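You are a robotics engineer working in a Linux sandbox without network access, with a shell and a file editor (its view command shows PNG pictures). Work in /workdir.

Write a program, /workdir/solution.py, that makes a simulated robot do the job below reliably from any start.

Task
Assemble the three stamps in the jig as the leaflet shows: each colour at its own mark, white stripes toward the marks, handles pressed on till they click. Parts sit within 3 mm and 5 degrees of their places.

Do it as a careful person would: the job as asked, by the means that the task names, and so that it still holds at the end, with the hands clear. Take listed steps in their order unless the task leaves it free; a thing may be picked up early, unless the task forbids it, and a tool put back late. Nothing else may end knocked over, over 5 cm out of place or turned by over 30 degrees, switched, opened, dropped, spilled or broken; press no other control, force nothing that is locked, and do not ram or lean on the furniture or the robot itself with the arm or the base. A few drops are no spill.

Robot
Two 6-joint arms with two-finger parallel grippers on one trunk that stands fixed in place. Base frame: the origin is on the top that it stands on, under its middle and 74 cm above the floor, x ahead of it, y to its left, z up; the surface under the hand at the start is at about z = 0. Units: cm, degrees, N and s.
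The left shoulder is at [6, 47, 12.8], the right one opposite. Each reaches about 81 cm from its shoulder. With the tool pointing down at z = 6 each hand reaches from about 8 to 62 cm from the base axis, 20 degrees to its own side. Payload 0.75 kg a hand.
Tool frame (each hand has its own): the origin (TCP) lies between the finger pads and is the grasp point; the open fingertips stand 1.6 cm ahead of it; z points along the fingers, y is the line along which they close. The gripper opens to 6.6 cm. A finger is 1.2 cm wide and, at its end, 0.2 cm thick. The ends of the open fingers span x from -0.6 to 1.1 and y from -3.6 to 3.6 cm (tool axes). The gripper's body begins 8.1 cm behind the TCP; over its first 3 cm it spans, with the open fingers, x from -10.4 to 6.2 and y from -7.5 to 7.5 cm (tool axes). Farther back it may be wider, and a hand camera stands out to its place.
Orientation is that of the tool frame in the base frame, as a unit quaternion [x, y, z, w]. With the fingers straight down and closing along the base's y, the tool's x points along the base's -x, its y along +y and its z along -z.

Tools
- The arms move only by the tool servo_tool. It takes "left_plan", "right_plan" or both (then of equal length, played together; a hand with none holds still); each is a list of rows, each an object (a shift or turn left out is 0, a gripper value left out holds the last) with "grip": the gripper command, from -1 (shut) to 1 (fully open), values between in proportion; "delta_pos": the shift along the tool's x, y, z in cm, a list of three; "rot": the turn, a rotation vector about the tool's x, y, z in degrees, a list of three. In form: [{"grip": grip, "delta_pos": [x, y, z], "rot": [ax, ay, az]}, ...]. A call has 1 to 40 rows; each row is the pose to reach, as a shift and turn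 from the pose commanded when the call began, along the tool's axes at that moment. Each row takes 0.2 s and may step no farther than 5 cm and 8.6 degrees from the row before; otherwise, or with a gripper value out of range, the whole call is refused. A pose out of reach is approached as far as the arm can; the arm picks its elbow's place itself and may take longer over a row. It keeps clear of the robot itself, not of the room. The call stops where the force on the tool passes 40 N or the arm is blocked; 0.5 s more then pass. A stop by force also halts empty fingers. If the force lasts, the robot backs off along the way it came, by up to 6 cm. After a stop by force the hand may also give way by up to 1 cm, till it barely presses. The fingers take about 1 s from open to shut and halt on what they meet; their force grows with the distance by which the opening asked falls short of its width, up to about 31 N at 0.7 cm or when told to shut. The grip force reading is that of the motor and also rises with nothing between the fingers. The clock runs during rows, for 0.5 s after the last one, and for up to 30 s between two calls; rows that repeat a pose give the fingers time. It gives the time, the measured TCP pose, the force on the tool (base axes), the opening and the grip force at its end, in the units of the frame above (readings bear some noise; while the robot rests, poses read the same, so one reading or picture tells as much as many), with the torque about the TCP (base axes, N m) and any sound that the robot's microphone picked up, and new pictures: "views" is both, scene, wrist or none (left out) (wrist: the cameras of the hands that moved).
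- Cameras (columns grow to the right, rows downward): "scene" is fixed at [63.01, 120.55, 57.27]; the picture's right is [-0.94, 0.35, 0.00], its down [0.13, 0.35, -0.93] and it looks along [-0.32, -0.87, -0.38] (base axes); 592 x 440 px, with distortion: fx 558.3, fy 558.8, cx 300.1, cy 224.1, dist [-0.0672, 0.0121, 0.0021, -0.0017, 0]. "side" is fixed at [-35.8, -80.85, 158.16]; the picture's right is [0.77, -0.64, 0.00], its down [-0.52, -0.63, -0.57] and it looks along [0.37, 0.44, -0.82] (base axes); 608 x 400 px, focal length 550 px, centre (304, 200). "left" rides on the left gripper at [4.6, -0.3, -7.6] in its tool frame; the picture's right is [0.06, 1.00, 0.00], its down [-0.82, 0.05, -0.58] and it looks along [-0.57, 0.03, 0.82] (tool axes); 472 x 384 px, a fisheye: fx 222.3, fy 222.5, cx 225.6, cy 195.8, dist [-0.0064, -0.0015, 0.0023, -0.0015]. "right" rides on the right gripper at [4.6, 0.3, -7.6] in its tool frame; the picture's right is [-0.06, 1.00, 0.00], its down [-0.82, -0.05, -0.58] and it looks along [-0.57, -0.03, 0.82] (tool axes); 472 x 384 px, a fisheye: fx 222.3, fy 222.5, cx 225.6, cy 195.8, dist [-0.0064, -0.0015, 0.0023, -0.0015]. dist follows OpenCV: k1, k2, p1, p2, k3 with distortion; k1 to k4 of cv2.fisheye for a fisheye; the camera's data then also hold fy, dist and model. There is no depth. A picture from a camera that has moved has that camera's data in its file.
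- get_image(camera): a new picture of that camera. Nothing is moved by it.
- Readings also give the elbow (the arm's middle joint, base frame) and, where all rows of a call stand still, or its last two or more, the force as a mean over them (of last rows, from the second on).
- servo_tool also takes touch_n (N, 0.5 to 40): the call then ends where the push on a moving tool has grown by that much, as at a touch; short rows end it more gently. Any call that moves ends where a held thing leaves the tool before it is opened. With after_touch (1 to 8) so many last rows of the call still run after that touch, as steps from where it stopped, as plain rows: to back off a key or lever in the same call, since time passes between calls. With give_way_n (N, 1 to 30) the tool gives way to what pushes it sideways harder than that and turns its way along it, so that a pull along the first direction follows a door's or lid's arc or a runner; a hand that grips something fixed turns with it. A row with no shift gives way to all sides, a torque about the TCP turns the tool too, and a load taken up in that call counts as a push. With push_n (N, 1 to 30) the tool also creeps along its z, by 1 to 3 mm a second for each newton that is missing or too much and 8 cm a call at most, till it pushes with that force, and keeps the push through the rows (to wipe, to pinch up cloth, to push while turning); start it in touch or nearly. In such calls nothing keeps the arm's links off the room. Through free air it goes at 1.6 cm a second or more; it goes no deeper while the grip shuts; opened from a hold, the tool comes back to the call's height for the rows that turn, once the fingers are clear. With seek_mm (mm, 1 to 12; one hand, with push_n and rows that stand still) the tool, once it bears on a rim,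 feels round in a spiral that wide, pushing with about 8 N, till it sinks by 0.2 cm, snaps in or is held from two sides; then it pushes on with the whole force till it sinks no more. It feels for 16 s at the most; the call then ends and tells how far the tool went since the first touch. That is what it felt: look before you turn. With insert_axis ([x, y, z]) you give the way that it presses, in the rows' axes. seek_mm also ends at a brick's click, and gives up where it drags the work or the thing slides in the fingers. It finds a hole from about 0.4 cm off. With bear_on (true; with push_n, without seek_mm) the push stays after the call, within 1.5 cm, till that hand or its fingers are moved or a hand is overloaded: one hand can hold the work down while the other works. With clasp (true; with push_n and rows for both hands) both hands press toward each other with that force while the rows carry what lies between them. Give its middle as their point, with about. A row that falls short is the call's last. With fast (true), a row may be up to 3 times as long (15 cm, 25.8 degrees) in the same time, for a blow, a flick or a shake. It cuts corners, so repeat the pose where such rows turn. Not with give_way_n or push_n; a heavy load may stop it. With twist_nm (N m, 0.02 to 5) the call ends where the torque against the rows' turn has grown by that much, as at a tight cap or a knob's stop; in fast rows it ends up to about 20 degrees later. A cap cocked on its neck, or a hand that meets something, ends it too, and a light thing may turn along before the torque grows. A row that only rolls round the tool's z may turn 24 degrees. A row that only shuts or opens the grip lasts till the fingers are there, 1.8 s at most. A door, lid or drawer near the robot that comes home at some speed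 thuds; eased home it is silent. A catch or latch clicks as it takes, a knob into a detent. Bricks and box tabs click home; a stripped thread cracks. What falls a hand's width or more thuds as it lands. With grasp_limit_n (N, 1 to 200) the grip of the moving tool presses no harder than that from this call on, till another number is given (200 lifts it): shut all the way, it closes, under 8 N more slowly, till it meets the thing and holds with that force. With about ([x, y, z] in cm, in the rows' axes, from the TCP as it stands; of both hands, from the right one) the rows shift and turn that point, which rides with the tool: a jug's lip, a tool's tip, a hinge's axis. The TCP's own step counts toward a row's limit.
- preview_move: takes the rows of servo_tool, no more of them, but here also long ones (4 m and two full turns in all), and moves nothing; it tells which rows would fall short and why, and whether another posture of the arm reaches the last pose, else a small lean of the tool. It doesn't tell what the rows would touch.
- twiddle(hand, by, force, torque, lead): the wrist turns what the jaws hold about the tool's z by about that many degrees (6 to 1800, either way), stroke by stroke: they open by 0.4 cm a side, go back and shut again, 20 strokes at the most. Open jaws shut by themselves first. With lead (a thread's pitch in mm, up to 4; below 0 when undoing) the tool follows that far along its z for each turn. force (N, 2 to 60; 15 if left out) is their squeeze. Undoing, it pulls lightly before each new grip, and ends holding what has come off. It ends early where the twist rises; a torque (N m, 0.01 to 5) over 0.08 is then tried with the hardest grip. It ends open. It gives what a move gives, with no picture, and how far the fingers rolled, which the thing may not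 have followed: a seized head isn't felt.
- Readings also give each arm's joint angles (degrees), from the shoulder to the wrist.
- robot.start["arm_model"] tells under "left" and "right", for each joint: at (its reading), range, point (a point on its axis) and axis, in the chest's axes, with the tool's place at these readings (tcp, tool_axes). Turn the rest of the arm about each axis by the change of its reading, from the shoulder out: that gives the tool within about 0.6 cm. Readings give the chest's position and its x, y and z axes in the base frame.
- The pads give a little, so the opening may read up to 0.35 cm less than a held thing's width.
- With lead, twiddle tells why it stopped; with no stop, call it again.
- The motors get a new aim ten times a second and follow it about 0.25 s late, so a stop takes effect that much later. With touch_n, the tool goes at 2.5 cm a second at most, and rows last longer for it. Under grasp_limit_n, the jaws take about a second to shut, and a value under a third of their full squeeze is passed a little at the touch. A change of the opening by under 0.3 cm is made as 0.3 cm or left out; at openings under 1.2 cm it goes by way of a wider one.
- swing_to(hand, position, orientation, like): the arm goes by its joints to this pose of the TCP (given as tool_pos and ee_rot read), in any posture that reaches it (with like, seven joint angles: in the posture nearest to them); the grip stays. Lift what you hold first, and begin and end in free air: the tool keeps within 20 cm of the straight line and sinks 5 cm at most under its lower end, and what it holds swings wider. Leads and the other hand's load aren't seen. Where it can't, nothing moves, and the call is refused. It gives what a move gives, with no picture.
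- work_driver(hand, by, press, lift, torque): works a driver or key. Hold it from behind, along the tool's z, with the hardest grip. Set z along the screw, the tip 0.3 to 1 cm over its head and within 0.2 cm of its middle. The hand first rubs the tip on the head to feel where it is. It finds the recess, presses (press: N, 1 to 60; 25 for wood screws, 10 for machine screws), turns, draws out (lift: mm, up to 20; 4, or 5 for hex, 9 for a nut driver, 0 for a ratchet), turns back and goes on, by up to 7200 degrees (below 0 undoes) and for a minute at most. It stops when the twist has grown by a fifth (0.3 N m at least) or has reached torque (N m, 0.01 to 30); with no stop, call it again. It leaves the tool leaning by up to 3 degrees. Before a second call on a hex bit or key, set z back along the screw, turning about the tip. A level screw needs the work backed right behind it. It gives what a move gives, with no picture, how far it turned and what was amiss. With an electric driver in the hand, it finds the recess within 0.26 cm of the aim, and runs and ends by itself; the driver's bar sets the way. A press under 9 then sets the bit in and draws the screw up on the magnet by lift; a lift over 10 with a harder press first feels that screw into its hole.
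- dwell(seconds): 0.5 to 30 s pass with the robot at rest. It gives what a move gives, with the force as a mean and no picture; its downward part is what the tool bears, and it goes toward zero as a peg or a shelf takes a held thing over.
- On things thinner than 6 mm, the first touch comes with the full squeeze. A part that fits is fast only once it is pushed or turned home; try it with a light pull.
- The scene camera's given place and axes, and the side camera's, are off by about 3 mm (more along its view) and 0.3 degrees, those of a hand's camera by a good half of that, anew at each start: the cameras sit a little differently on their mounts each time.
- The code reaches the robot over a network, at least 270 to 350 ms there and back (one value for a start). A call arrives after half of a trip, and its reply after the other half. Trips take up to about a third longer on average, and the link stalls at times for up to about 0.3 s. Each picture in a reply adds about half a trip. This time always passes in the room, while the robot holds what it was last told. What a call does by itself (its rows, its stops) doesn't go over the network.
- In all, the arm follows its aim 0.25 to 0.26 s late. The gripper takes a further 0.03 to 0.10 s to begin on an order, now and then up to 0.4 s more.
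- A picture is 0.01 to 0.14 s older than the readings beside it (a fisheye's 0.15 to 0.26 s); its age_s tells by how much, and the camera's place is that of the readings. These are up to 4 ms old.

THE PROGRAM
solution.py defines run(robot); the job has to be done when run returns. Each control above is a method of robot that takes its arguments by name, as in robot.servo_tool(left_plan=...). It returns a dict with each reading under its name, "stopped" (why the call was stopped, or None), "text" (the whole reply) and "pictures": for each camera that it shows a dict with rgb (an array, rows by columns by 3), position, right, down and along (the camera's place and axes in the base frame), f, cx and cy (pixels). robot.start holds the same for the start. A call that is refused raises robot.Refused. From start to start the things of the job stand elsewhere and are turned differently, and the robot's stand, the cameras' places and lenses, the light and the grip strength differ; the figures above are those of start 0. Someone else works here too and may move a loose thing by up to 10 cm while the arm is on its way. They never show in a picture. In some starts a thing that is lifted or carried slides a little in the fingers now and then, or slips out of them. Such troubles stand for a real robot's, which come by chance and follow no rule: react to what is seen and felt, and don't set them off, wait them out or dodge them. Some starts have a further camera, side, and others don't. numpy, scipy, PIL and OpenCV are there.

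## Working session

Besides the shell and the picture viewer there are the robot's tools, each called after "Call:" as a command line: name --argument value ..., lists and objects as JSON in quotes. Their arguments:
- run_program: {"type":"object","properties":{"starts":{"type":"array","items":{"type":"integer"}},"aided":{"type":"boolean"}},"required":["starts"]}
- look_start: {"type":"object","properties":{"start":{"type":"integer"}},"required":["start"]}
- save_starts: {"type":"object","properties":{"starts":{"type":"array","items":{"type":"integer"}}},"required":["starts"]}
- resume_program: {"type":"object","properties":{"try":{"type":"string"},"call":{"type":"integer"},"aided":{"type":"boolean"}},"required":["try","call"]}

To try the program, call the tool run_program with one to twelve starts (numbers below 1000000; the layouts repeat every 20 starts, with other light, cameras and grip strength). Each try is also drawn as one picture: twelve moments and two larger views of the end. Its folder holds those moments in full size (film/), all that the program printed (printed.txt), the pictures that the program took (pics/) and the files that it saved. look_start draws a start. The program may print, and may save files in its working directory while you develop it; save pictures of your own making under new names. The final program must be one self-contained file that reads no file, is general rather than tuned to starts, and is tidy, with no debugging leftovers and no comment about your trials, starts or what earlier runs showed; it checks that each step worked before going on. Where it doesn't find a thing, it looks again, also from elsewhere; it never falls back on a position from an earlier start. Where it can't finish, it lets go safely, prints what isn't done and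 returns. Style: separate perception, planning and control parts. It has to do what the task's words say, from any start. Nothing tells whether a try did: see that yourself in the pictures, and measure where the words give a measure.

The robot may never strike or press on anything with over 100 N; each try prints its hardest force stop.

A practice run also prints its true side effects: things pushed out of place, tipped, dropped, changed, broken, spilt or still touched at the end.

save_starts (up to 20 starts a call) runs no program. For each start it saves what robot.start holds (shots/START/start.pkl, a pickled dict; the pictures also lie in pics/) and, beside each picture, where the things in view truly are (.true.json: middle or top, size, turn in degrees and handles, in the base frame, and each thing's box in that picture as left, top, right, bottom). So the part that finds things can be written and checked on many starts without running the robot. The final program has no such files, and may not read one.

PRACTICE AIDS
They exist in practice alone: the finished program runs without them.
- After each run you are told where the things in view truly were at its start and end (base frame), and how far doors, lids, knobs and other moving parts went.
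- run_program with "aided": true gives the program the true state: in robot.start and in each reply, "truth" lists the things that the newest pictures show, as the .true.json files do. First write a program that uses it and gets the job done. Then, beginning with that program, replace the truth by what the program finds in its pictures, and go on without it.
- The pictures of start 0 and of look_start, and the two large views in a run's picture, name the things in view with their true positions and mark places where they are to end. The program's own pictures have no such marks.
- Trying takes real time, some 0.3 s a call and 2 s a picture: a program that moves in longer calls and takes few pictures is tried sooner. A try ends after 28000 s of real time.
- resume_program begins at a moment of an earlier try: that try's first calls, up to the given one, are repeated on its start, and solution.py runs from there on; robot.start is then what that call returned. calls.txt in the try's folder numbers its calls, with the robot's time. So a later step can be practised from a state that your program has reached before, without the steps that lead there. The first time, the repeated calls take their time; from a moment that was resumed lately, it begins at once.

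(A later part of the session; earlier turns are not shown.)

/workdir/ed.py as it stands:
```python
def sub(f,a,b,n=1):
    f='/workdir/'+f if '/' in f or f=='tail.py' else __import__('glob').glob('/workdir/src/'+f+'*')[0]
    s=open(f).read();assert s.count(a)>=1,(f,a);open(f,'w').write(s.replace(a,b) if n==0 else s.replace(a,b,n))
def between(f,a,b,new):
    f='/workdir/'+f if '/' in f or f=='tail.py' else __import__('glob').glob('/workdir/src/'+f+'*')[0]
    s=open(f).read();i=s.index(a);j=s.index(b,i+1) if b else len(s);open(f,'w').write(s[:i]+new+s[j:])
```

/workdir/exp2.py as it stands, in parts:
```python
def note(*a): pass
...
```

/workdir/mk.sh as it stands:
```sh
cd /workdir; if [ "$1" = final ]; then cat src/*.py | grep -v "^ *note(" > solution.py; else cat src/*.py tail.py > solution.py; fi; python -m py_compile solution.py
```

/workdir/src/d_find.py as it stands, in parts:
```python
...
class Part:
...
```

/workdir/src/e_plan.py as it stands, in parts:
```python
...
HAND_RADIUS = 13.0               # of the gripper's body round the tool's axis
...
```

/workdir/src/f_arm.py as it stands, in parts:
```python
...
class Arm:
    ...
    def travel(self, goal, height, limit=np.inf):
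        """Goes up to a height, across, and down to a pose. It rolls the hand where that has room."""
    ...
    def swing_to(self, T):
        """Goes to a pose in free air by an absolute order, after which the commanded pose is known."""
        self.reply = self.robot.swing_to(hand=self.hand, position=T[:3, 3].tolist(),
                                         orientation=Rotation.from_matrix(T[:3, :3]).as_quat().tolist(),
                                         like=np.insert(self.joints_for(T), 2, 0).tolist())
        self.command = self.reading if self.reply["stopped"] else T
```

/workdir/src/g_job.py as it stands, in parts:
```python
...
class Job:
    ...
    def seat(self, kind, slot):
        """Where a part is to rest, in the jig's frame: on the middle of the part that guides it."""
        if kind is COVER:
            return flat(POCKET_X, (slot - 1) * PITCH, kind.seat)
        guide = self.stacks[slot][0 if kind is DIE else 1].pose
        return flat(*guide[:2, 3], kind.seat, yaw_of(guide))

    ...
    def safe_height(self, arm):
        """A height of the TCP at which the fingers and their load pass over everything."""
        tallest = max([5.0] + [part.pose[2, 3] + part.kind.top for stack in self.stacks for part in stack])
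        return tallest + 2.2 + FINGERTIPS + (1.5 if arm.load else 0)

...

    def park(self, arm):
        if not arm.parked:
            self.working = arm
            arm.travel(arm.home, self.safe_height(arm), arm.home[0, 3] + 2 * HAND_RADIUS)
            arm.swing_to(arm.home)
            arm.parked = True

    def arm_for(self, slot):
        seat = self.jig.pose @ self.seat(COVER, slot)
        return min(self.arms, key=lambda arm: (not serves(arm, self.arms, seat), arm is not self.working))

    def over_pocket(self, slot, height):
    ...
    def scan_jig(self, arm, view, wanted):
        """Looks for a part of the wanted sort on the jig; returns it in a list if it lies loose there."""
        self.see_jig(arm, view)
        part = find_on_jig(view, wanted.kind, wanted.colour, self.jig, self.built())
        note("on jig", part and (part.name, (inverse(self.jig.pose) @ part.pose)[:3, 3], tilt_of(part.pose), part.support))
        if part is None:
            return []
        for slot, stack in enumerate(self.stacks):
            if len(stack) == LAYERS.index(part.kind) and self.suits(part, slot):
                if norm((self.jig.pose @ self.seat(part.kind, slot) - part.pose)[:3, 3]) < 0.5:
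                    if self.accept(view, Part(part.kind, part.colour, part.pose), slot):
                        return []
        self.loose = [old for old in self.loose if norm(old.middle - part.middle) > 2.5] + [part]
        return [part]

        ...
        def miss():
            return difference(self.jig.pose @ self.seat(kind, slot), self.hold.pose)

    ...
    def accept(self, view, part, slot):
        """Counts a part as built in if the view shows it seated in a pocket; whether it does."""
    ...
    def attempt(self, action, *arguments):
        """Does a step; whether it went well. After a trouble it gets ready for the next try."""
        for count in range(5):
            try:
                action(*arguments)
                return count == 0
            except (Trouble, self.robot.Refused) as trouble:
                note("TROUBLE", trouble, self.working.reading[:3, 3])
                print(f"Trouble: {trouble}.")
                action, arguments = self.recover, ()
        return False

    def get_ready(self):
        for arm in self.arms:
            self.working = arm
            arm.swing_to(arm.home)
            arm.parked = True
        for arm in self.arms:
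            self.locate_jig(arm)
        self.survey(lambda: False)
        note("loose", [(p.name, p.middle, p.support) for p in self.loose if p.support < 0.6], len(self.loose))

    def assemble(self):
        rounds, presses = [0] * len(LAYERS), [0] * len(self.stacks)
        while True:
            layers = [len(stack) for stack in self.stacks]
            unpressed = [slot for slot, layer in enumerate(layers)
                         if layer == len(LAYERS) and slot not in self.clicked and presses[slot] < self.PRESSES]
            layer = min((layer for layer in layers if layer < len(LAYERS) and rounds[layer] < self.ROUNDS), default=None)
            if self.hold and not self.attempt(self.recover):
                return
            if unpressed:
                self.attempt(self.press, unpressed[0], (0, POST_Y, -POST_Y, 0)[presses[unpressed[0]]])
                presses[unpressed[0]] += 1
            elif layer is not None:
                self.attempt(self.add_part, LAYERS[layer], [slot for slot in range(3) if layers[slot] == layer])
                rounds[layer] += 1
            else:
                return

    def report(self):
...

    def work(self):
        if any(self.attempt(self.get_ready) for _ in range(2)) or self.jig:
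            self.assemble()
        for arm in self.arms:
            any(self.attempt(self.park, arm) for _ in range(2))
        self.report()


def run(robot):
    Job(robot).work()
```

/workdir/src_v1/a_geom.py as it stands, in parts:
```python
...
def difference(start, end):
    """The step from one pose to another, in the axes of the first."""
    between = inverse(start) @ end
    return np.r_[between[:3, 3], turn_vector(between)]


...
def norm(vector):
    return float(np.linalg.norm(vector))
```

```bash
cd /workdir && grep -h TEXT runs/015_start10[1-5]/notes.txt | cut -d' ' -f3- | sed 's/[0-9.]\+/N/g' | sort | uniq -c | sort -rn | head; grep -h " press " runs/015_start10[1-5]/notes.txt | cut -c1-120
python - <<'E'
from ed import *
sub('g','''                if norm((self.jig.pose @ self.seat(part.kind, slot) - part.pose)[:3, 3]) < 0.5:
                    if self.accept(view, Part(part.kind, part.colour, part.pose), slot):
                        return []
''','''                miss = difference(self.jig.pose @ self.seat(part.kind, slot), part.pose)
                if norm(miss[:3]) < 0.5 and (abs(miss[5]) < 20 or not part.kind.striped):
                    if self.accept(view, Part(part.kind, part.colour, part.pose), slot):
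                        return []
''')
between('g','    def get_ready','    def assemble','''    def insist(self, action, *arguments):
        return self.attempt(action, *arguments) or self.attempt(action, *arguments)

''')
between('g','    def work(self)','def run(','''    def work(self):
        for step_for in (self.wake, self.locate_jig):
            for arm in self.arms:
                self.insist(step_for, arm)
        if self.jig:
            self.attempt(self.survey, lambda: False)
            note("loose", [(p.name, p.middle, p.support) for p in self.loose], len(self.loose))
            self.assemble()
        for arm in self.arms:
            self.insist(self.park, arm)
        self.report()


''')
sub('g','''    def park(self, arm):
        if not arm.parked:
            self.working = arm
            arm.travel(arm.home, self.safe_height(arm), arm.home[0, 3] + 2 * HAND_RADIUS)
            arm.swing_to(arm.home)
            arm.parked = True
''','''    def park(self, arm):
        if not arm.parked:
            self.working = arm
            arm.travel(arm.home, self.safe_height(arm), arm.home[0, 3] + 2 * HAND_RADIUS)
            self.swing_home(arm)

    def swing_home(self, arm):
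        self.working = arm
        arm.swing_to(arm.home)
        arm.parked = True
''')
sub('g','self.wake','self.swing_home')
sub('g','''                print(f"Trouble: {trouble}.")''','''                print(f"Trouble: {trouble}.")''')
E
sh mk.sh
```

```text
     15 TEXT heard: snap
c449 p123 press 25 [35.23 -8.06 8.36] [-4.50 -7.90 15.60] [snap]
c490 p133 press 20 [35.32 -16.26 8.41] [2.60 2.20 24.70] [snap]
c567 p148 press 35 [34.79 0.24 8.40] [5.80 -8.00 19.50] [snap]
c510 p141 press 15 [35.64 -6.59 8.35] [7.00 7.50 18.40] [snap]
c584 p155 press 45 [34.93 2.56 8.85] [-6.40 10.30 20.70] [snap]
c667 p172 press 25 [34.93 10.36 8.80] [0.80 1.30 21.80] [snap]
c458 p123 press 15 [35.22 -16.44 8.50] [-1.60 -2.40 19.00] [snap]
c526 p137 press 35 [35.13 -8.48 8.50] [-1.20 -2.40 23.50] [snap]
c575 p148 press 35 [35.22 -0.37 8.54] [-6.20 -10.00 14.50] [snap]
c497 p132 press 35 [34.79 -2.41 8.50] [3.40 4.10 21.10] [snap]
c620 p165 press 15 [34.97 -10.66 8.47] [-3.80 -6.30 17.50] [snap]
c690 p179 press 30 [35.32 4.77 8.21] [4.20 -7.20 22.40] [snap]
c468 p128 press 25 [35.31 -11.46 8.29] [-4.60 -6.40 18.30] [snap]
c538 p142 press 35 [35.08 -3.24 8.19] [3.10 4.50 24.00] [snap]
c606 p156 press 30 [34.92 4.92 8.52] [3.60 -4.50 19.50] [snap]
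```

Call:
run_program --starts '[107,108,109,110,111,112,113,114,115,116,117,118]' --aided true

```text
start 107: the simulator could not run this start; take another

start 108: the program ran to its end; ended at 1376 s after 612 calls; force stops 0; side effects: none; picture: runs/016_start108/film.png
truly, at the start (base frame, cm): dust cover middle [22.9, 28.3, 1.4], turned -114.0 degrees; red die holder middle [29.8, 47.2, 2.7], turned -35.0 degrees; stamp housing middle [18.2, -19.1, 1.3], turned -61.0 degrees; dust cover middle [46.1, 32.8, 1.4], turned 128.0 degrees; blue die holder middle [38.7, 30.6, 2.7], turned 162.0 degrees; stamp housing middle [42.0, -12.9, 1.5], turned 87.0 degrees; dust cover middle [50.6, 43.6, 1.2], turned 118.0 degrees; green die holder middle [18.6, 43.8, 2.4], turned 93.0 degrees; stamp housing middle [34.0, -10.1, 1.4], turned -102.0 degrees; red stamp handle middle [39.0, -35.4, 1.7], turned 163.0 degrees; blue stamp handle middle [16.4, -30.1, 1.1], turned 80.0 degrees; green stamp handle middle [36.4, -27.0, 1.7], turned 34.0 degrees; handle board middle [35.0, -23.5, 0.3], turned -90.0 degrees; cover board middle [35.0, 37.5, 0.3], turned -90.0 degrees; stamp jig middle [34.0, 7.0, 1.0], turned -90.0 degrees; stamp leaflet middle [61.5, 10.2, 13.3], turned -89.0 degrees
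truly, at the end (base frame, cm): dust cover middle [34.7, 7.1, 2.2], turned 90.0 degrees; red die holder middle [34.7, 15.3, 3.7], turned -90.0 degrees; stamp housing middle [34.6, 7.1, 3.8], turned 90.0 degrees; dust cover middle [34.7, 15.3, 2.2], turned -90.0 degrees; blue die holder middle [34.7, 7.1, 3.7], turned -90.0 degrees; stamp housing middle [34.6, 15.3, 3.8], turned -90.0 degrees; dust cover middle [34.8, -1.1, 2.2], turned -90.0 degrees; green die holder middle [18.6, 43.8, 2.4], turned 93.0 degrees; stamp housing middle [34.0, -10.1, 1.4], turned -102.0 degrees; red stamp handle middle [34.7, 15.3, 5.8], turned -90.0 degrees; blue stamp handle middle [34.7, 7.1, 5.8], turned -90.0 degrees; green stamp handle middle [36.4, -27.0, 1.7], turned 34.0 degrees; cover board middle [35.0, 37.5, 0.3], turned -90.0 degrees; handle board middle [35.0, -23.5, 0.3], turned -90.0 degrees; stamp jig middle [34.0, 7.0, 1.0], turned -90.0 degrees; printed yellow t-shirt middle [32.1, 61.3, 3.2], its own corners (two of the hem, then the upper outer ends) [[32.5, 53.4, 0.1], [31.7, 60.6, 0.1], [41.9, 66.2, 0.1], [24.4, 55.8, 0.1]], the middle of its top edge [34.3, 69.7, 0.5], 20% lying open
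Trouble: the arm fell short.
Trouble: the arm fell short.
Trouble: the arm fell short.
Trouble: the arm fell short.
Trouble: the arm fell short.
Trouble: the arm fell short.
Trouble: the arm fell short.
Trouble: the arm fell short.
Trouble: the arm fell short.
Trouble: the arm fell short.
Trouble: the arm fell short.
Trouble: the arm fell short.
Trouble: the arm fell short.
Trouble: the arm fell short.
The green stamp is not done, it lacks: die holder, housing, handle.
The blue stamp is done.
The red stamp is done.
calls 612 pics 141 cpu 121

start 109: the program ran to its end; ended at 620 s after 283 calls; force stops 0; side effects: stamp die green is still touched; picture: runs/016_start109/film.png
truly, at the start (base frame, cm): dust cover middle [22.3, 22.6, 1.4], turned 2.0 degrees; red die holder middle [41.9, 31.1, 2.7], turned -74.0 degrees; stamp housing middle [19.4, -32.5, 1.4], turned -22.0 degrees; dust cover middle [32.2, 17.3, 1.4], turned 25.0 degrees; blue die holder middle [39.3, 22.7, 2.7], turned -73.0 degrees; stamp housing middle [37.7, -24.1, 1.5], turned -47.0 degrees; dust cover middle [46.6, 17.7, 1.4], turned -70.0 degrees; green die holder middle [19.2, 35.7, 2.5], turned -84.0 degrees; stamp housing middle [49.4, -28.5, 1.5], turned -124.0 degrees; red stamp handle middle [36.8, -40.3, 1.7], turned 90.0 degrees; blue stamp handle middle [29.0, -40.2, 1.7], turned -104.0 degrees; green stamp handle middle [34.8, -32.1, 1.7], turned 142.0 degrees; stamp jig middle [34.0, -3.0, 1.0], turned -90.0 degrees; cover board middle [35.0, 27.5, 0.3], turned -90.0 degrees; stamp leaflet middle [61.0, -3.0, 13.3], turned -90.0 degrees; handle board middle [35.0, -33.5, 0.3], turned -90.0 degrees
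truly, at the end (base frame, cm): dust cover middle [34.8, 5.1, 2.2], turned -90.0 degrees; red die holder middle [34.7, 5.2, 3.8], turned -90.0 degrees; stamp housing middle [19.4, -32.5, 1.4], turned -22.0 degrees; dust cover middle [34.8, -11.2, 2.2], turned 90.0 degrees; blue die holder middle [34.7, -2.9, 3.8], turned -90.0 degrees; stamp housing middle [37.7, -24.1, 1.5], turned -47.0 degrees; dust cover middle [34.7, -2.9, 2.2], turned 90.0 degrees; green die holder middle [28.6, 30.4, 17.6], turned 1.0 degrees; stamp housing middle [49.4, -28.5, 1.5], turned -124.0 degrees; red stamp handle middle [36.8, -40.3, 1.7], turned 90.0 degrees; blue stamp handle middle [29.0, -40.2, 1.7], turned -104.0 degrees; green stamp handle middle [34.8, -32.1, 1.7], turned 142.0 degrees; cover board middle [35.0, 27.5, 0.3], turned -90.0 degrees; handle board middle [35.0, -33.5, 0.3], turned -90.0 degrees; printed yellow t-shirt middle [32.1, 51.3, 3.2], its own corners (two of the hem, then the upper outer ends) [[32.5, 43.4, 0.1], [31.7, 50.6, 0.1], [41.9, 56.2, 0.1], [24.4, 45.8, 0.1]], the middle of its top edge [34.3, 59.7, 0.5], 20% lying open; stamp jig middle [34.0, -3.0, 1.0], turned -90.0 degrees
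Trouble: the left arm can't reach [21.  -2.6  5.4].
Trouble: the left arm can't reach [15.  -2.6 11.1].
Trouble: the left arm can't reach [15.  -2.6 11.1].
Trouble: the left arm can't reach [15.  -2.6 11.1].
Trouble: the left arm can't reach [15.  -2.6 11.1].
Trouble: the left arm can't reach [15.  -2.6 11.1].
Trouble: the left arm can't reach [15.  -2.6 11.1].
Trouble: the left arm can't reach [15.  -2.6 11.1].
Trouble: the left arm can't reach [15.  -2.6 11.1].
Trouble: the left arm can't reach [15.  -2.6 11.1].
The green stamp is not done, it lacks: die holder, housing, handle.
The blue stamp is not done, it lacks: housing, handle.
The red stamp is not done, it lacks: housing, handle.
calls 283 pics 71 cpu 27

start 110: the program ran to its end; ended at 1246 s after 629 calls; force stops 0; side effects: none; picture: runs/016_start110/film.png
truly, at the start (base frame, cm): dust cover middle [17.2, 28.2, 1.1], turned 138.0 degrees; red die holder middle [39.5, 27.0, 2.7], turned -120.0 degrees; stamp housing middle [25.3, -25.7, 1.5], turned -68.0 degrees; dust cover middle [30.2, 14.7, 1.3], turned 77.0 degrees; blue die holder middle [51.2, 33.4, 2.5], turned 119.0 degrees; stamp housing middle [35.2, -27.2, 1.5], turned 85.0 degrees; dust cover middle [38.3, 19.4, 1.4], turned -87.0 degrees; green die holder middle [26.7, 27.7, 2.7], turned -105.0 degrees; stamp housing middle [48.4, -33.0, 1.5], turned -149.0 degrees; red stamp handle middle [37.3, -41.0, 1.7], turned 39.0 degrees; blue stamp handle middle [20.4, -36.2, 1.7], turned 164.0 degrees; green stamp handle middle [35.0, -34.4, 1.7], turned -11.0 degrees; cover board middle [35.0, 27.5, 0.3], turned -90.0 degrees; stamp jig middle [34.0, -3.0, 1.0], turned -90.0 degrees; printed yellow t-shirt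 middle [32.1, 51.3, 3.2], its own corners (two of the hem, then the upper outer ends) [[32.5, 43.4, 0.1], [31.7, 50.6, 0.1], [41.9, 56.2, 0.1], [24.4, 45.8, 0.1]], the middle of its top edge [34.3, 59.7, 0.5], 20% lying open; handle board middle [33.3, -33.7, 0.3], turned -87.0 degrees
truly, at the end (base frame, cm): dust cover middle [34.8, 5.2, 2.2], turned 90.0 degrees; red die holder middle [34.7, 5.1, 3.8], turned -91.0 degrees; stamp housing middle [34.7, -11.0, 3.8], turned 90.0 degrees; dust cover middle [34.7, -11.1, 2.2], turned 90.0 degrees; blue die holder middle [34.7, -2.9, 3.8], turned -90.0 degrees; stamp housing middle [34.7, -2.8, 3.8], turned -90.0 degrees; dust cover middle [34.7, -2.9, 2.2], turned 90.0 degrees; green die holder middle [34.7, -11.1, 3.8], turned -90.0 degrees; stamp housing middle [48.4, -33.0, 1.5], turned -149.0 degrees; red stamp handle middle [37.3, -41.0, 1.7], turned 39.0 degrees; blue stamp handle middle [20.4, -36.2, 1.7], turned 164.0 degrees; green stamp handle middle [35.0, -34.4, 1.7], turned -11.0 degrees; cover board middle [35.0, 27.5, 0.3], turned -90.0 degrees; printed yellow t-shirt middle [32.1, 51.3, 3.2], its own corners (two of the hem, then the upper outer ends) [[32.5, 43.4, 0.1], [31.7, 50.6, 0.1], [41.9, 56.2, 0.1], [24.4, 45.8, 0.1]], the middle of its top edge [34.3, 59.7, 0.5], 20% lying open; stamp jig middle [34.0, -3.0, 1.0], turned -90.0 degrees; handle board middle [33.3, -33.7, 0.3], turned -87.0 degrees
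rt.
Trouble: the arm fell short.
Trouble: the arm fell short.
Trouble: the arm fell short.
Trouble: the right arm can't reach [ 44.  -35.   37.7].
Trouble: the arm fell short.
Trouble: the arm fell short.
Trouble: the arm fell short.
Trouble: the arm fell short.
Trouble: the right arm can't reach [ 43.8 -35.   38.2].
Trouble: the arm fell short.
Trouble: the arm fell short.
Trouble: the arm fell short.
Trouble: the arm fell short.
Trouble: the right arm can't reach [ 43.4 -35.2  38.8].
Trouble: the arm fell short.
Trouble: the arm fell short.
Trouble: the arm fell short.
Trouble: the arm fell short.
Trouble: the right arm can't reach [ 43.2 -35.2  39.2].
Trouble: the arm fell short.
Trouble: the arm fell short.
Trouble: the arm fell short.
Trouble: the arm fell short.
Trouble: the right arm can't reach [ 43.  -35.3  39.6].
Trouble: the arm fell short.
Trouble: the arm fell short.
Trouble: the arm fell short.
Trouble: the arm fell short.
Trouble: the right arm can't reach [ 42.7 -35.4  40.1].
Trouble: the arm fell short.
Trouble: the arm fell short.
Trouble: the arm fell short.
Trouble: the arm fell short.
Trouble: the right arm can't reach [ 42.5 -35.5  40.6].
Trouble: the arm fell short.
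Trouble: the arm fell short.
Trouble: the arm fell short.
Trouble: the arm fell short.
Trouble: the right arm can't reach [ 42.3 -35.5  40.9].
Trouble: the arm fell short.
Trouble: the arm fell short.
Trouble: the arm fell short.
Trouble: the arm fell short.
Trouble: the right arm can't reach [ 42.1 -35.6  41.2].
Trouble: the arm fell short.
Trouble: the arm fell short.
Trouble: the arm fell short.
Trouble: the arm fell short.
Trouble: the right arm can't reach [ 41.9 -35.6  41.6].
Trouble: the arm fell short.
Trouble: the arm fell short.
Trouble: the arm fell short.
Trouble: the arm fell short.
Trouble: the right arm can't reach [ 41.6 -35.7  42.1].
Trouble: the arm fell short.
Trouble: the arm fell short.
Trouble: the arm fell short.
Trouble: the arm fell short.
Trouble: the right arm can't reach [ 41.4 -35.8  42.4].
Trouble: the arm fell short.
Trouble: the arm fell short.
Trouble: the arm fell short.
Trouble: the arm fell short.
Trouble: the right arm can't reach [ 41.3 -35.8  42.6].
Trouble: the arm fell short.
Trouble: the arm fell short.
Trouble: the arm fell short.
Trouble: the arm fell short.
The green stamp is not done, it lacks: handle.
The blue stamp is not done, it lacks: handle.
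The red stamp is not done, it lacks: housing, handle.
calls 629 pics 104 cpu 98

start 111: the program ran to its end; ended at 1587 s after 694 calls; force stops 0; side effects: none; picture: runs/016_start111/film.png
truly, at the start (base frame, cm): dust cover middle [13.8, 17.3, 0.8], turned -112.0 degrees; red die holder middle [48.0, 24.1, 2.7], turned -69.0 degrees; stamp housing middle [23.3, -32.8, 1.5], turned -95.0 degrees; dust cover middle [34.1, 16.7, 1.4], turned -81.0 degrees; blue die holder middle [42.2, 38.1, 2.7], turned 162.0 degrees; stamp housing middle [34.4, -20.4, 1.4], turned 7.0 degrees; dust cover middle [40.4, 24.3, 1.4], turned -32.0 degrees; green die holder middle [17.5, 25.6, 2.4], turned 31.0 degrees; stamp housing middle [43.1, -45.8, 1.5], turned 3.0 degrees; red stamp handle middle [49.3, -36.3, 1.7], turned -1.0 degrees; blue stamp handle middle [21.0, -45.9, 1.7], turned 36.0 degrees; green stamp handle middle [32.2, -27.9, 1.7], turned 121.0 degrees; stamp jig middle [34.0, -3.0, 1.0], turned -90.0 degrees; cover board middle [35.0, 27.5, 0.3], turned -90.0 degrees; stamp leaflet middle [61.4, -3.6, 13.3], turned -91.0 degrees; handle board middle [35.0, -33.5, 0.3], turned -90.0 degrees
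truly, at the end (base frame, cm): dust cover middle [34.7, 5.3, 2.2], turned 90.0 degrees; red die holder middle [34.7, 5.3, 3.7], turned -90.0 degrees; stamp housing middle [34.8, -11.3, 3.8], turned -90.0 degrees; dust cover middle [34.7, -3.1, 2.2], turned -90.0 degrees; blue die holder middle [34.7, -3.1, 3.7], turned -90.0 degrees; stamp housing middle [34.7, 5.3, 3.8], turned 91.0 degrees; dust cover middle [34.7, -11.3, 2.2], turned 90.0 degrees; green die holder middle [34.7, -11.3, 3.7], turned -90.0 degrees; stamp housing middle [34.6, -3.1, 3.8], turned 90.0 degrees; red stamp handle middle [34.7, 5.3, 5.8], turned -90.0 degrees; blue stamp handle middle [34.7, -3.1, 5.8], turned -90.0 degrees; green stamp handle middle [34.7, -11.3, 5.8], turned -90.0 degrees; cover board middle [35.0, 27.5, 0.3], turned -90.0 degrees; handle board middle [35.0, -33.5, 0.3], turned -90.0 degrees; printed yellow t-shirt middle [32.1, 51.3, 3.2], its own corners (two of the hem, then the upper outer ends) [[32.5, 43.4, 0.1], [31.7, 50.6, 0.1], [41.9, 56.2, 0.1], [24.4, 45.8, 0.1]], the middle of its top edge [34.3, 59.7, 0.5], 20% lying open; stamp jig middle [34.0, -3.0, 1.0], turned -90.0 degrees
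Trouble: the dust cover is no longer under the hand.
The green stamp is done.
The blue stamp is done.
The red stamp is done.
calls 694 pics 175 cpu 114

start 112: the program ran to its end; ended at 1615 s after 667 calls; force stops 0; side effects: none; picture: runs/016_start112/film.png
truly, at the start (base frame, cm): dust cover middle [11.0, 28.7, 0.8], turned -84.0 degrees; red die holder middle [36.0, 21.8, 2.7], turned 177.0 degrees; stamp housing middle [15.8, -22.7, 0.9], turned 110.0 degrees; dust cover middle [48.5, 24.2, 1.4], turned 48.0 degrees; blue die holder middle [30.8, 36.1, 2.7], turned 166.0 degrees; stamp housing middle [47.9, -41.4, 1.5], turned -2.0 degrees; dust cover middle [27.3, 14.0, 1.1], turned 176.0 degrees; green die holder middle [12.4, 18.9, 2.1], turned -170.0 degrees; stamp housing middle [44.2, -20.6, 1.5], turned 89.0 degrees; red stamp handle middle [40.8, -45.8, 1.7], turned 105.0 degrees; blue stamp handle middle [18.6, -37.5, 1.5], turned -164.0 degrees; green stamp handle middle [33.2, -43.3, 1.7], turned -46.0 degrees; stamp jig middle [34.0, -3.0, 1.0], turned -90.0 degrees; cover board middle [35.0, 27.5, 0.3], turned -90.0 degrees; stamp leaflet middle [61.8, -4.6, 13.3], turned -92.0 degrees; handle board middle [35.0, -33.5, 0.3], turned -90.0 degrees
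truly, at the end (base frame, cm): dust cover middle [34.7, 5.3, 2.2], turned 90.0 degrees; red die holder middle [34.7, 5.3, 3.7], turned -90.0 degrees; stamp housing middle [34.7, -11.3, 3.8], turned 90.0 degrees; dust cover middle [34.7, -3.1, 2.2], turned 90.0 degrees; blue die holder middle [34.7, -3.1, 3.7], turned -90.0 degrees; stamp housing middle [34.7, 5.4, 3.8], turned 90.0 degrees; dust cover middle [34.7, -11.2, 2.2], turned -90.0 degrees; green die holder middle [34.8, -11.3, 3.7], turned -90.0 degrees; stamp housing middle [34.7, -3.1, 3.8], turned -90.0 degrees; red stamp handle middle [34.7, 5.3, 5.8], turned -89.0 degrees; blue stamp handle middle [34.7, -3.1, 5.8], turned -90.0 degrees; green stamp handle middle [34.8, -11.3, 5.8], turned -90.0 degrees; cover board middle [35.0, 27.5, 0.3], turned -90.0 degrees; handle board middle [35.0, -33.5, 0.3], turned -90.0 degrees; printed yellow t-shirt middle [32.1, 51.3, 3.2], its own corners (two of the hem, then the upper outer ends) [[32.5, 43.4, 0.1], [31.7, 50.6, 0.1], [41.9, 56.2, 0.1], [24.4, 45.8, 0.1]], the middle of its top edge [34.3, 59.7, 0.5], 20% lying open; stamp jig middle [34.0, -3.0, 1.0], turned -90.0 degrees
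Trouble: the housing is no longer under the hand.
The green stamp is done.
The blue stamp is done.
The red stamp is done.
calls 667 pics 168 cpu 112

start 113: the program ran to its end; ended at 1612 s after 704 calls; force stops 0; side effects: none; picture: runs/016_start113/film.png
truly, at the start (base frame, cm): dust cover middle [6.6, 20.4, 0.8], turned 163.0 degrees; red die holder middle [34.4, 34.4, 2.7], turned -76.0 degrees; stamp housing middle [27.2, -28.6, 1.5], turned -131.0 degrees; dust cover middle [50.4, 37.2, 1.3], turned 127.0 degrees; blue die holder middle [34.8, 18.1, 2.7], turned 112.0 degrees; stamp housing middle [31.6, -20.7, 1.5], turned 114.0 degrees; dust cover middle [41.5, 22.8, 1.4], turned -112.0 degrees; green die holder middle [22.0, 19.8, 2.7], turned 144.0 degrees; stamp housing middle [48.3, -40.7, 1.5], turned 10.0 degrees; red stamp handle middle [50.8, -47.0, 1.5], turned 173.0 degrees; blue stamp handle middle [18.9, -41.3, 1.5], turned 154.0 degrees; green stamp handle middle [35.2, -42.4, 1.7], turned 134.0 degrees; stamp jig middle [34.0, -3.0, 1.0], turned -90.0 degrees; cover board middle [35.0, 27.5, 0.3], turned -90.0 degrees; handle board middle [35.0, -33.5, 0.3], turned -90.0 degrees; stamp leaflet middle [62.2, -4.1, 13.3], turned -90.0 degrees
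truly, at the end (base frame, cm): dust cover middle [34.7, 5.3, 2.2], turned 90.0 degrees; red die holder middle [34.7, 5.3, 3.7], turned -90.0 degrees; stamp housing middle [34.7, -11.3, 3.8], turned 91.0 degrees; dust cover middle [34.8, -3.0, 2.2], turned -90.0 degrees; blue die holder middle [34.8, -2.9, 3.8], turned -90.0 degrees; stamp housing middle [34.8, -2.9, 3.8], turned -90.0 degrees; dust cover middle [34.7, -11.3, 2.2], turned -90.0 degrees; green die holder middle [34.7, -11.3, 3.7], turned -90.0 degrees; stamp housing middle [34.6, 5.3, 3.8], turned 90.0 degrees; red stamp handle middle [34.7, 5.3, 5.8], turned -89.0 degrees; blue stamp handle middle [18.8, -41.3, 1.5], turned 154.0 degrees; green stamp handle middle [34.7, -11.3, 5.8], turned -91.0 degrees; handle board middle [35.0, -33.5, 0.3], turned -90.0 degrees; cover board middle [35.0, 27.5, 0.3], turned -90.0 degrees; printed yellow t-shirt middle [32.1, 51.3, 3.2], its own corners (two of the hem, then the upper outer ends) [[32.5, 43.4, 0.1], [31.7, 50.6, 0.1], [41.9, 56.2, 0.1], [24.4, 45.8, 0.1]], the middle of its top edge [34.3, 59.7, 0.5], 20% lying open; stamp jig middle [34.0, -3.0, 1.0], turned -90.0 degrees
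Trouble: the blue die holder is no longer under the hand.
Trouble: the housing is not where it was.
Trouble: the arm fell short.
Trouble: the arm fell short.
Trouble: the arm fell short.
Trouble: the arm fell short.
Trouble: the arm fell short.
Trouble: the arm fell short.
Trouble: the arm fell short.
Trouble: the arm fell short.
Trouble: the arm fell short.
Trouble: the arm fell short.
Trouble: the arm fell short.
Trouble: the arm fell short.
Trouble: the arm fell short.
The green stamp is done.
The blue stamp is not done, it lacks: handle.
The red stamp is done.
calls 704 pics 169 cpu 124

start 114: the program ran to its end; ended at 1698 s after 768 calls; force stops 0; side effects: none; picture: runs/016_start114/film.png
truly, at the start (base frame, cm): dust cover middle [17.4, 17.7, 1.1], turned 162.0 degrees; red die holder middle [29.9, 36.5, 2.7], turned -72.0 degrees; stamp housing middle [13.0, -23.7, 0.9], turned -6.0 degrees; dust cover middle [40.1, 30.9, 1.4], turned 144.0 degrees; blue die holder middle [41.7, 20.3, 2.7], turned -24.0 degrees; stamp housing middle [29.6, -20.4, 1.4], turned -62.0 degrees; dust cover middle [50.4, 37.2, 1.2], turned -87.0 degrees; green die holder middle [24.5, 25.9, 2.7], turned 127.0 degrees; stamp housing middle [49.5, -37.8, 1.5], turned 117.0 degrees; red stamp handle middle [46.3, -47.0, 1.6], turned 137.0 degrees; blue stamp handle middle [23.4, -42.6, 1.7], turned 177.0 degrees; green stamp handle middle [39.3, -33.7, 1.7], turned 6.0 degrees; stamp jig middle [34.0, -3.0, 1.0], turned -90.0 degrees; cover board middle [34.6, 27.7, 0.3], turned -91.0 degrees; stamp leaflet middle [61.0, -3.0, 13.3], turned -90.0 degrees; handle board middle [35.0, -33.5, 0.3], turned -90.0 degrees
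truly, at the end (base frame, cm): dust cover middle [34.7, 5.2, 2.2], turned 90.0 degrees; red die holder middle [34.7, 5.3, 3.7], turned -90.0 degrees; stamp housing middle [34.7, -11.3, 3.8], turned -90.0 degrees; dust cover middle [34.7, -11.3, 2.2], turned -90.0 degrees; blue die holder middle [34.7, -3.1, 3.7], turned -90.0 degrees; stamp housing middle [34.7, -3.1, 3.8], turned -90.0 degrees; dust cover middle [34.7, -3.1, 2.2], turned 90.0 degrees; green die holder middle [34.8, -11.3, 3.7], turned -90.0 degrees; stamp housing middle [34.7, 5.3, 3.8], turned -89.0 degrees; red stamp handle middle [34.7, 5.3, 5.8], turned -89.0 degrees; blue stamp handle middle [34.7, -3.1, 5.8], turned -90.0 degrees; green stamp handle middle [34.8, -11.3, 5.8], turned -91.0 degrees; handle board middle [35.0, -33.5, 0.3], turned -90.0 degrees; cover board middle [34.6, 27.7, 0.3], turned -91.0 degrees; printed yellow t-shirt middle [32.1, 51.3, 3.2], its own corners (two of the hem, then the upper outer ends) [[32.5, 43.4, 0.1], [31.7, 50.6, 0.1], [41.9, 56.2, 0.1], [24.4, 45.8, 0.1]], the middle of its top edge [34.3, 59.7, 0.5], 20% lying open; stamp jig middle [34.0, -3.0, 1.0], turned -90.0 degrees
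Trouble: the dust cover is no longer under the hand.
Trouble: the green handle is not seated.
Trouble: the green handle does not click.
Trouble: the green handle does not click.
Trouble: the green handle is not seated.
The green stamp is not done, its handle has not clicked.
The blue stamp is done.
The red stamp is done.
calls 768 pics 190 cpu 131

start 115: the program ran to its end; ended at 1431 s after 629 calls; force stops 0; side effects: none; picture: runs/016_start115/film.png
truly, at the start (base frame, cm): dust cover middle [10.6, 17.0, 0.8], turned 52.0 degrees; red die holder middle [30.8, 29.8, 2.7], turned 85.0 degrees; stamp housing middle [19.4, -32.0, 1.4], turned 35.0 degrees; dust cover middle [40.3, 32.9, 1.4], turned -153.0 degrees; blue die holder middle [49.6, 40.9, 2.5], turned -149.0 degrees; stamp housing middle [38.6, -27.3, 1.5], turned 83.0 degrees; dust cover middle [47.9, 30.1, 1.4], turned -19.0 degrees; green die holder middle [25.1, 29.5, 2.7], turned 120.0 degrees; stamp housing middle [51.0, -41.3, 1.4], turned 165.0 degrees; red stamp handle middle [44.6, -35.6, 1.7], turned -90.0 degrees; blue stamp handle middle [25.7, -40.5, 1.7], turned -176.0 degrees; green stamp handle middle [33.3, -46.7, 1.6], turned -22.0 degrees; cover board middle [35.0, 27.5, 0.3], turned -90.0 degrees; stamp jig middle [34.0, -3.0, 1.0], turned -90.0 degrees; printed yellow t-shirt middle [32.1, 51.3, 3.2], its own corners (two of the hem, then the upper outer ends) [[32.5, 43.4, 0.1], [31.7, 50.6, 0.1], [41.9, 56.2, 0.1], [24.4, 45.8, 0.1]], the middle of its top edge [34.3, 59.7, 0.5], 20% lying open; stamp leaflet middle [61.0, -3.0, 13.3], turned -90.0 degrees
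truly, at the end (base frame, cm): dust cover middle [34.7, 5.3, 2.2], turned -90.0 degrees; red die holder middle [34.7, 5.3, 3.7], turned -90.0 degrees; stamp housing middle [34.7, -11.3, 3.8], turned 90.0 degrees; dust cover middle [34.7, -11.3, 2.2], turned -90.0 degrees; blue die holder middle [34.7, -3.1, 3.7], turned -90.0 degrees; stamp housing middle [34.6, -3.1, 3.8], turned -90.0 degrees; dust cover middle [34.7, -3.1, 2.2], turned 90.0 degrees; green die holder middle [34.7, -11.3, 3.7], turned -90.0 degrees; stamp housing middle [34.6, 5.3, 3.8], turned -90.0 degrees; red stamp handle middle [34.7, 5.3, 5.8], turned -90.0 degrees; blue stamp handle middle [34.7, -3.1, 5.8], turned -90.0 degrees; green stamp handle middle [34.7, -11.3, 5.8], turned -90.0 degrees; cover board middle [35.0, 27.5, 0.3], turned -90.0 degrees; handle board middle [35.0, -33.5, 0.3], turned -90.0 degrees; printed yellow t-shirt middle [32.1, 51.3, 3.2], its own corners (two of the hem, then the upper outer ends) [[32.5, 43.4, 0.1], [31.7, 50.6, 0.1], [41.9, 56.2, 0.1], [24.4, 45.8, 0.1]], the middle of its top edge [34.3, 59.7, 0.5], 20% lying open; stamp jig middle [34.0, -3.0, 1.0], turned -90.0 degrees
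Trouble: the dust cover is no longer under the hand.
The green stamp is done.
The blue stamp is done.
The red stamp is done.
calls 629 pics 159 cpu 117

start 116: the program ran to its end; ended at 1332 s after 592 calls; force stops 0; side effects: none; picture: runs/016_start116/film.png
truly, at the start (base frame, cm): dust cover middle [24.0, 20.8, 1.4], turned 178.0 degrees; red die holder middle [43.5, 15.1, 2.7], turned -71.0 degrees; stamp housing middle [13.9, -25.9, 0.9], turned 67.0 degrees; dust cover middle [49.4, 33.7, 1.4], turned 122.0 degrees; blue die holder middle [41.3, 35.0, 2.7], turned -123.0 degrees; stamp housing middle [34.2, -33.0, 1.5], turned -3.0 degrees; dust cover middle [42.2, 26.0, 1.4], turned -173.0 degrees; green die holder middle [15.0, 22.0, 2.1], turned 95.0 degrees; stamp housing middle [47.6, -38.4, 1.5], turned 39.0 degrees; red stamp handle middle [36.2, -21.7, 1.7], turned -129.0 degrees; blue stamp handle middle [26.2, -34.4, 1.7], turned 90.0 degrees; green stamp handle middle [32.7, -41.7, 1.7], turned 148.0 degrees; stamp jig middle [34.0, -3.0, 1.0], turned -90.0 degrees; cover board middle [35.0, 27.5, 0.3], turned -90.0 degrees; printed yellow t-shirt middle [32.1, 51.3, 3.2], its own corners (two of the hem, then the upper outer ends) [[32.5, 43.4, 0.1], [31.7, 50.6, 0.1], [41.9, 56.2, 0.1], [24.4, 45.8, 0.1]], the middle of its top edge [34.3, 59.7, 0.5], 20% lying open; stamp leaflet middle [61.7, -2.6, 13.3], turned -91.0 degrees
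truly, at the end (base frame, cm): dust cover middle [34.7, 5.3, 2.2], turned 90.0 degrees; red die holder middle [34.7, 5.3, 3.7], turned -90.0 degrees; stamp housing middle [34.6, -3.1, 3.8], turned -90.0 degrees; dust cover middle [34.7, -3.1, 2.2], turned -90.0 degrees; blue die holder middle [34.7, -3.1, 3.7], turned -90.0 degrees; stamp housing middle [34.6, -11.3, 3.8], turned 90.0 degrees; dust cover middle [34.7, -11.3, 2.2], turned -90.0 degrees; green die holder middle [34.7, -11.3, 3.7], turned -90.0 degrees; stamp housing middle [34.6, 5.3, 3.8], turned 90.0 degrees; red stamp handle middle [34.7, 5.3, 5.8], turned -89.0 degrees; blue stamp handle middle [34.7, -3.1, 5.8], turned -90.0 degrees; green stamp handle middle [34.7, -11.3, 5.8], turned -91.0 degrees; cover board middle [35.0, 27.5, 0.3], turned -90.0 degrees; handle board middle [35.0, -33.5, 0.3], turned -90.0 degrees; printed yellow t-shirt middle [32.1, 51.3, 3.2], its own corners (two of the hem, then the upper outer ends) [[32.5, 43.4, 0.1], [31.7, 50.6, 0.1], [41.9, 56.2, 0.1], [24.4, 45.8, 0.1]], the middle of its top edge [34.3, 59.7, 0.5], 20% lying open; stamp jig middle [34.0, -3.0, 1.0], turned -90.0 degrees
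The green stamp is done.
The blue stamp is done.
The red stamp is done.
calls 592 pics 152 cpu 115

start 117: the simulator could not run this start; take another

start 118: the program ran to its end; ended at 1437 s after 631 calls; force stops 0; side effects: none; picture: runs/016_start118/film.png
truly, at the start (base frame, cm): dust cover middle [20.6, 25.2, 1.4], turned -142.0 degrees; red die holder middle [29.0, 22.4, 2.7], turned -73.0 degrees; stamp housing middle [26.0, -23.4, 1.5], turned 26.0 degrees; dust cover middle [31.0, 31.5, 1.4], turned 110.0 degrees; blue die holder middle [24.0, 14.3, 2.5], turned -132.0 degrees; stamp housing middle [39.5, -21.7, 1.5], turned 151.0 degrees; dust cover middle [39.8, 21.6, 1.4], turned -90.0 degrees; green die holder middle [21.5, 37.2, 2.7], turned 84.0 degrees; stamp housing middle [37.7, -31.6, 1.5], turned 75.0 degrees; red stamp handle middle [44.3, -32.7, 1.7], turned 101.0 degrees; blue stamp handle middle [23.6, -42.8, 1.7], turned 103.0 degrees; green stamp handle middle [33.6, -42.4, 1.7], turned -45.0 degrees; stamp jig middle [34.0, -3.0, 1.0], turned -90.0 degrees; cover board middle [35.0, 27.5, 0.3], turned -90.0 degrees; printed yellow t-shirt middle [32.1, 51.3, 3.2], its own corners (two of the hem, then the upper outer ends) [[32.5, 43.4, 0.1], [31.7, 50.6, 0.1], [41.9, 56.2, 0.1], [24.4, 45.8, 0.1]], the middle of its top edge [34.3, 59.7, 0.5], 20% lying open; stamp leaflet middle [61.7, -5.8, 13.3], turned -92.0 degrees
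truly, at the end (base frame, cm): dust cover middle [34.7, 5.3, 2.2], turned -90.0 degrees; red die holder middle [34.7, 5.3, 3.7], turned -90.0 degrees; stamp housing middle [34.7, -11.3, 3.8], turned 90.0 degrees; dust cover middle [34.7, -11.2, 2.2], turned -90.0 degrees; blue die holder middle [34.7, -3.1, 3.7], turned -90.0 degrees; stamp housing middle [34.7, 5.3, 3.8], turned -90.0 degrees; dust cover middle [34.7, -3.0, 2.2], turned 90.0 degrees; green die holder middle [34.7, -11.3, 3.7], turned -90.0 degrees; stamp housing middle [34.6, -3.1, 3.8], turned -90.0 degrees; red stamp handle middle [34.7, 5.3, 5.8], turned -89.0 degrees; blue stamp handle middle [34.7, -3.1, 5.8], turned -90.0 degrees; green stamp handle middle [34.7, -11.3, 5.8], turned -90.0 degrees; cover board middle [35.0, 27.5, 0.3], turned -90.0 degrees; handle board middle [35.0, -34.4, 0.3], turned -90.0 degrees; printed yellow t-shirt middle [32.1, 51.3, 3.2], its own corners (two of the hem, then the upper outer ends) [[32.5, 43.4, 0.1], [31.7, 50.6, 0.1], [41.9, 56.2, 0.1], [24.4, 45.8, 0.1]], the middle of its top edge [34.3, 59.7, 0.5], 20% lying open; stamp jig middle [34.0, -3.0, 1.0], turned -90.0 degrees
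Trouble: the housing is no longer under the hand.
The green stamp is done.
The blue stamp is done.
The red stamp is done.
calls 631 pics 164 cpu 118
```

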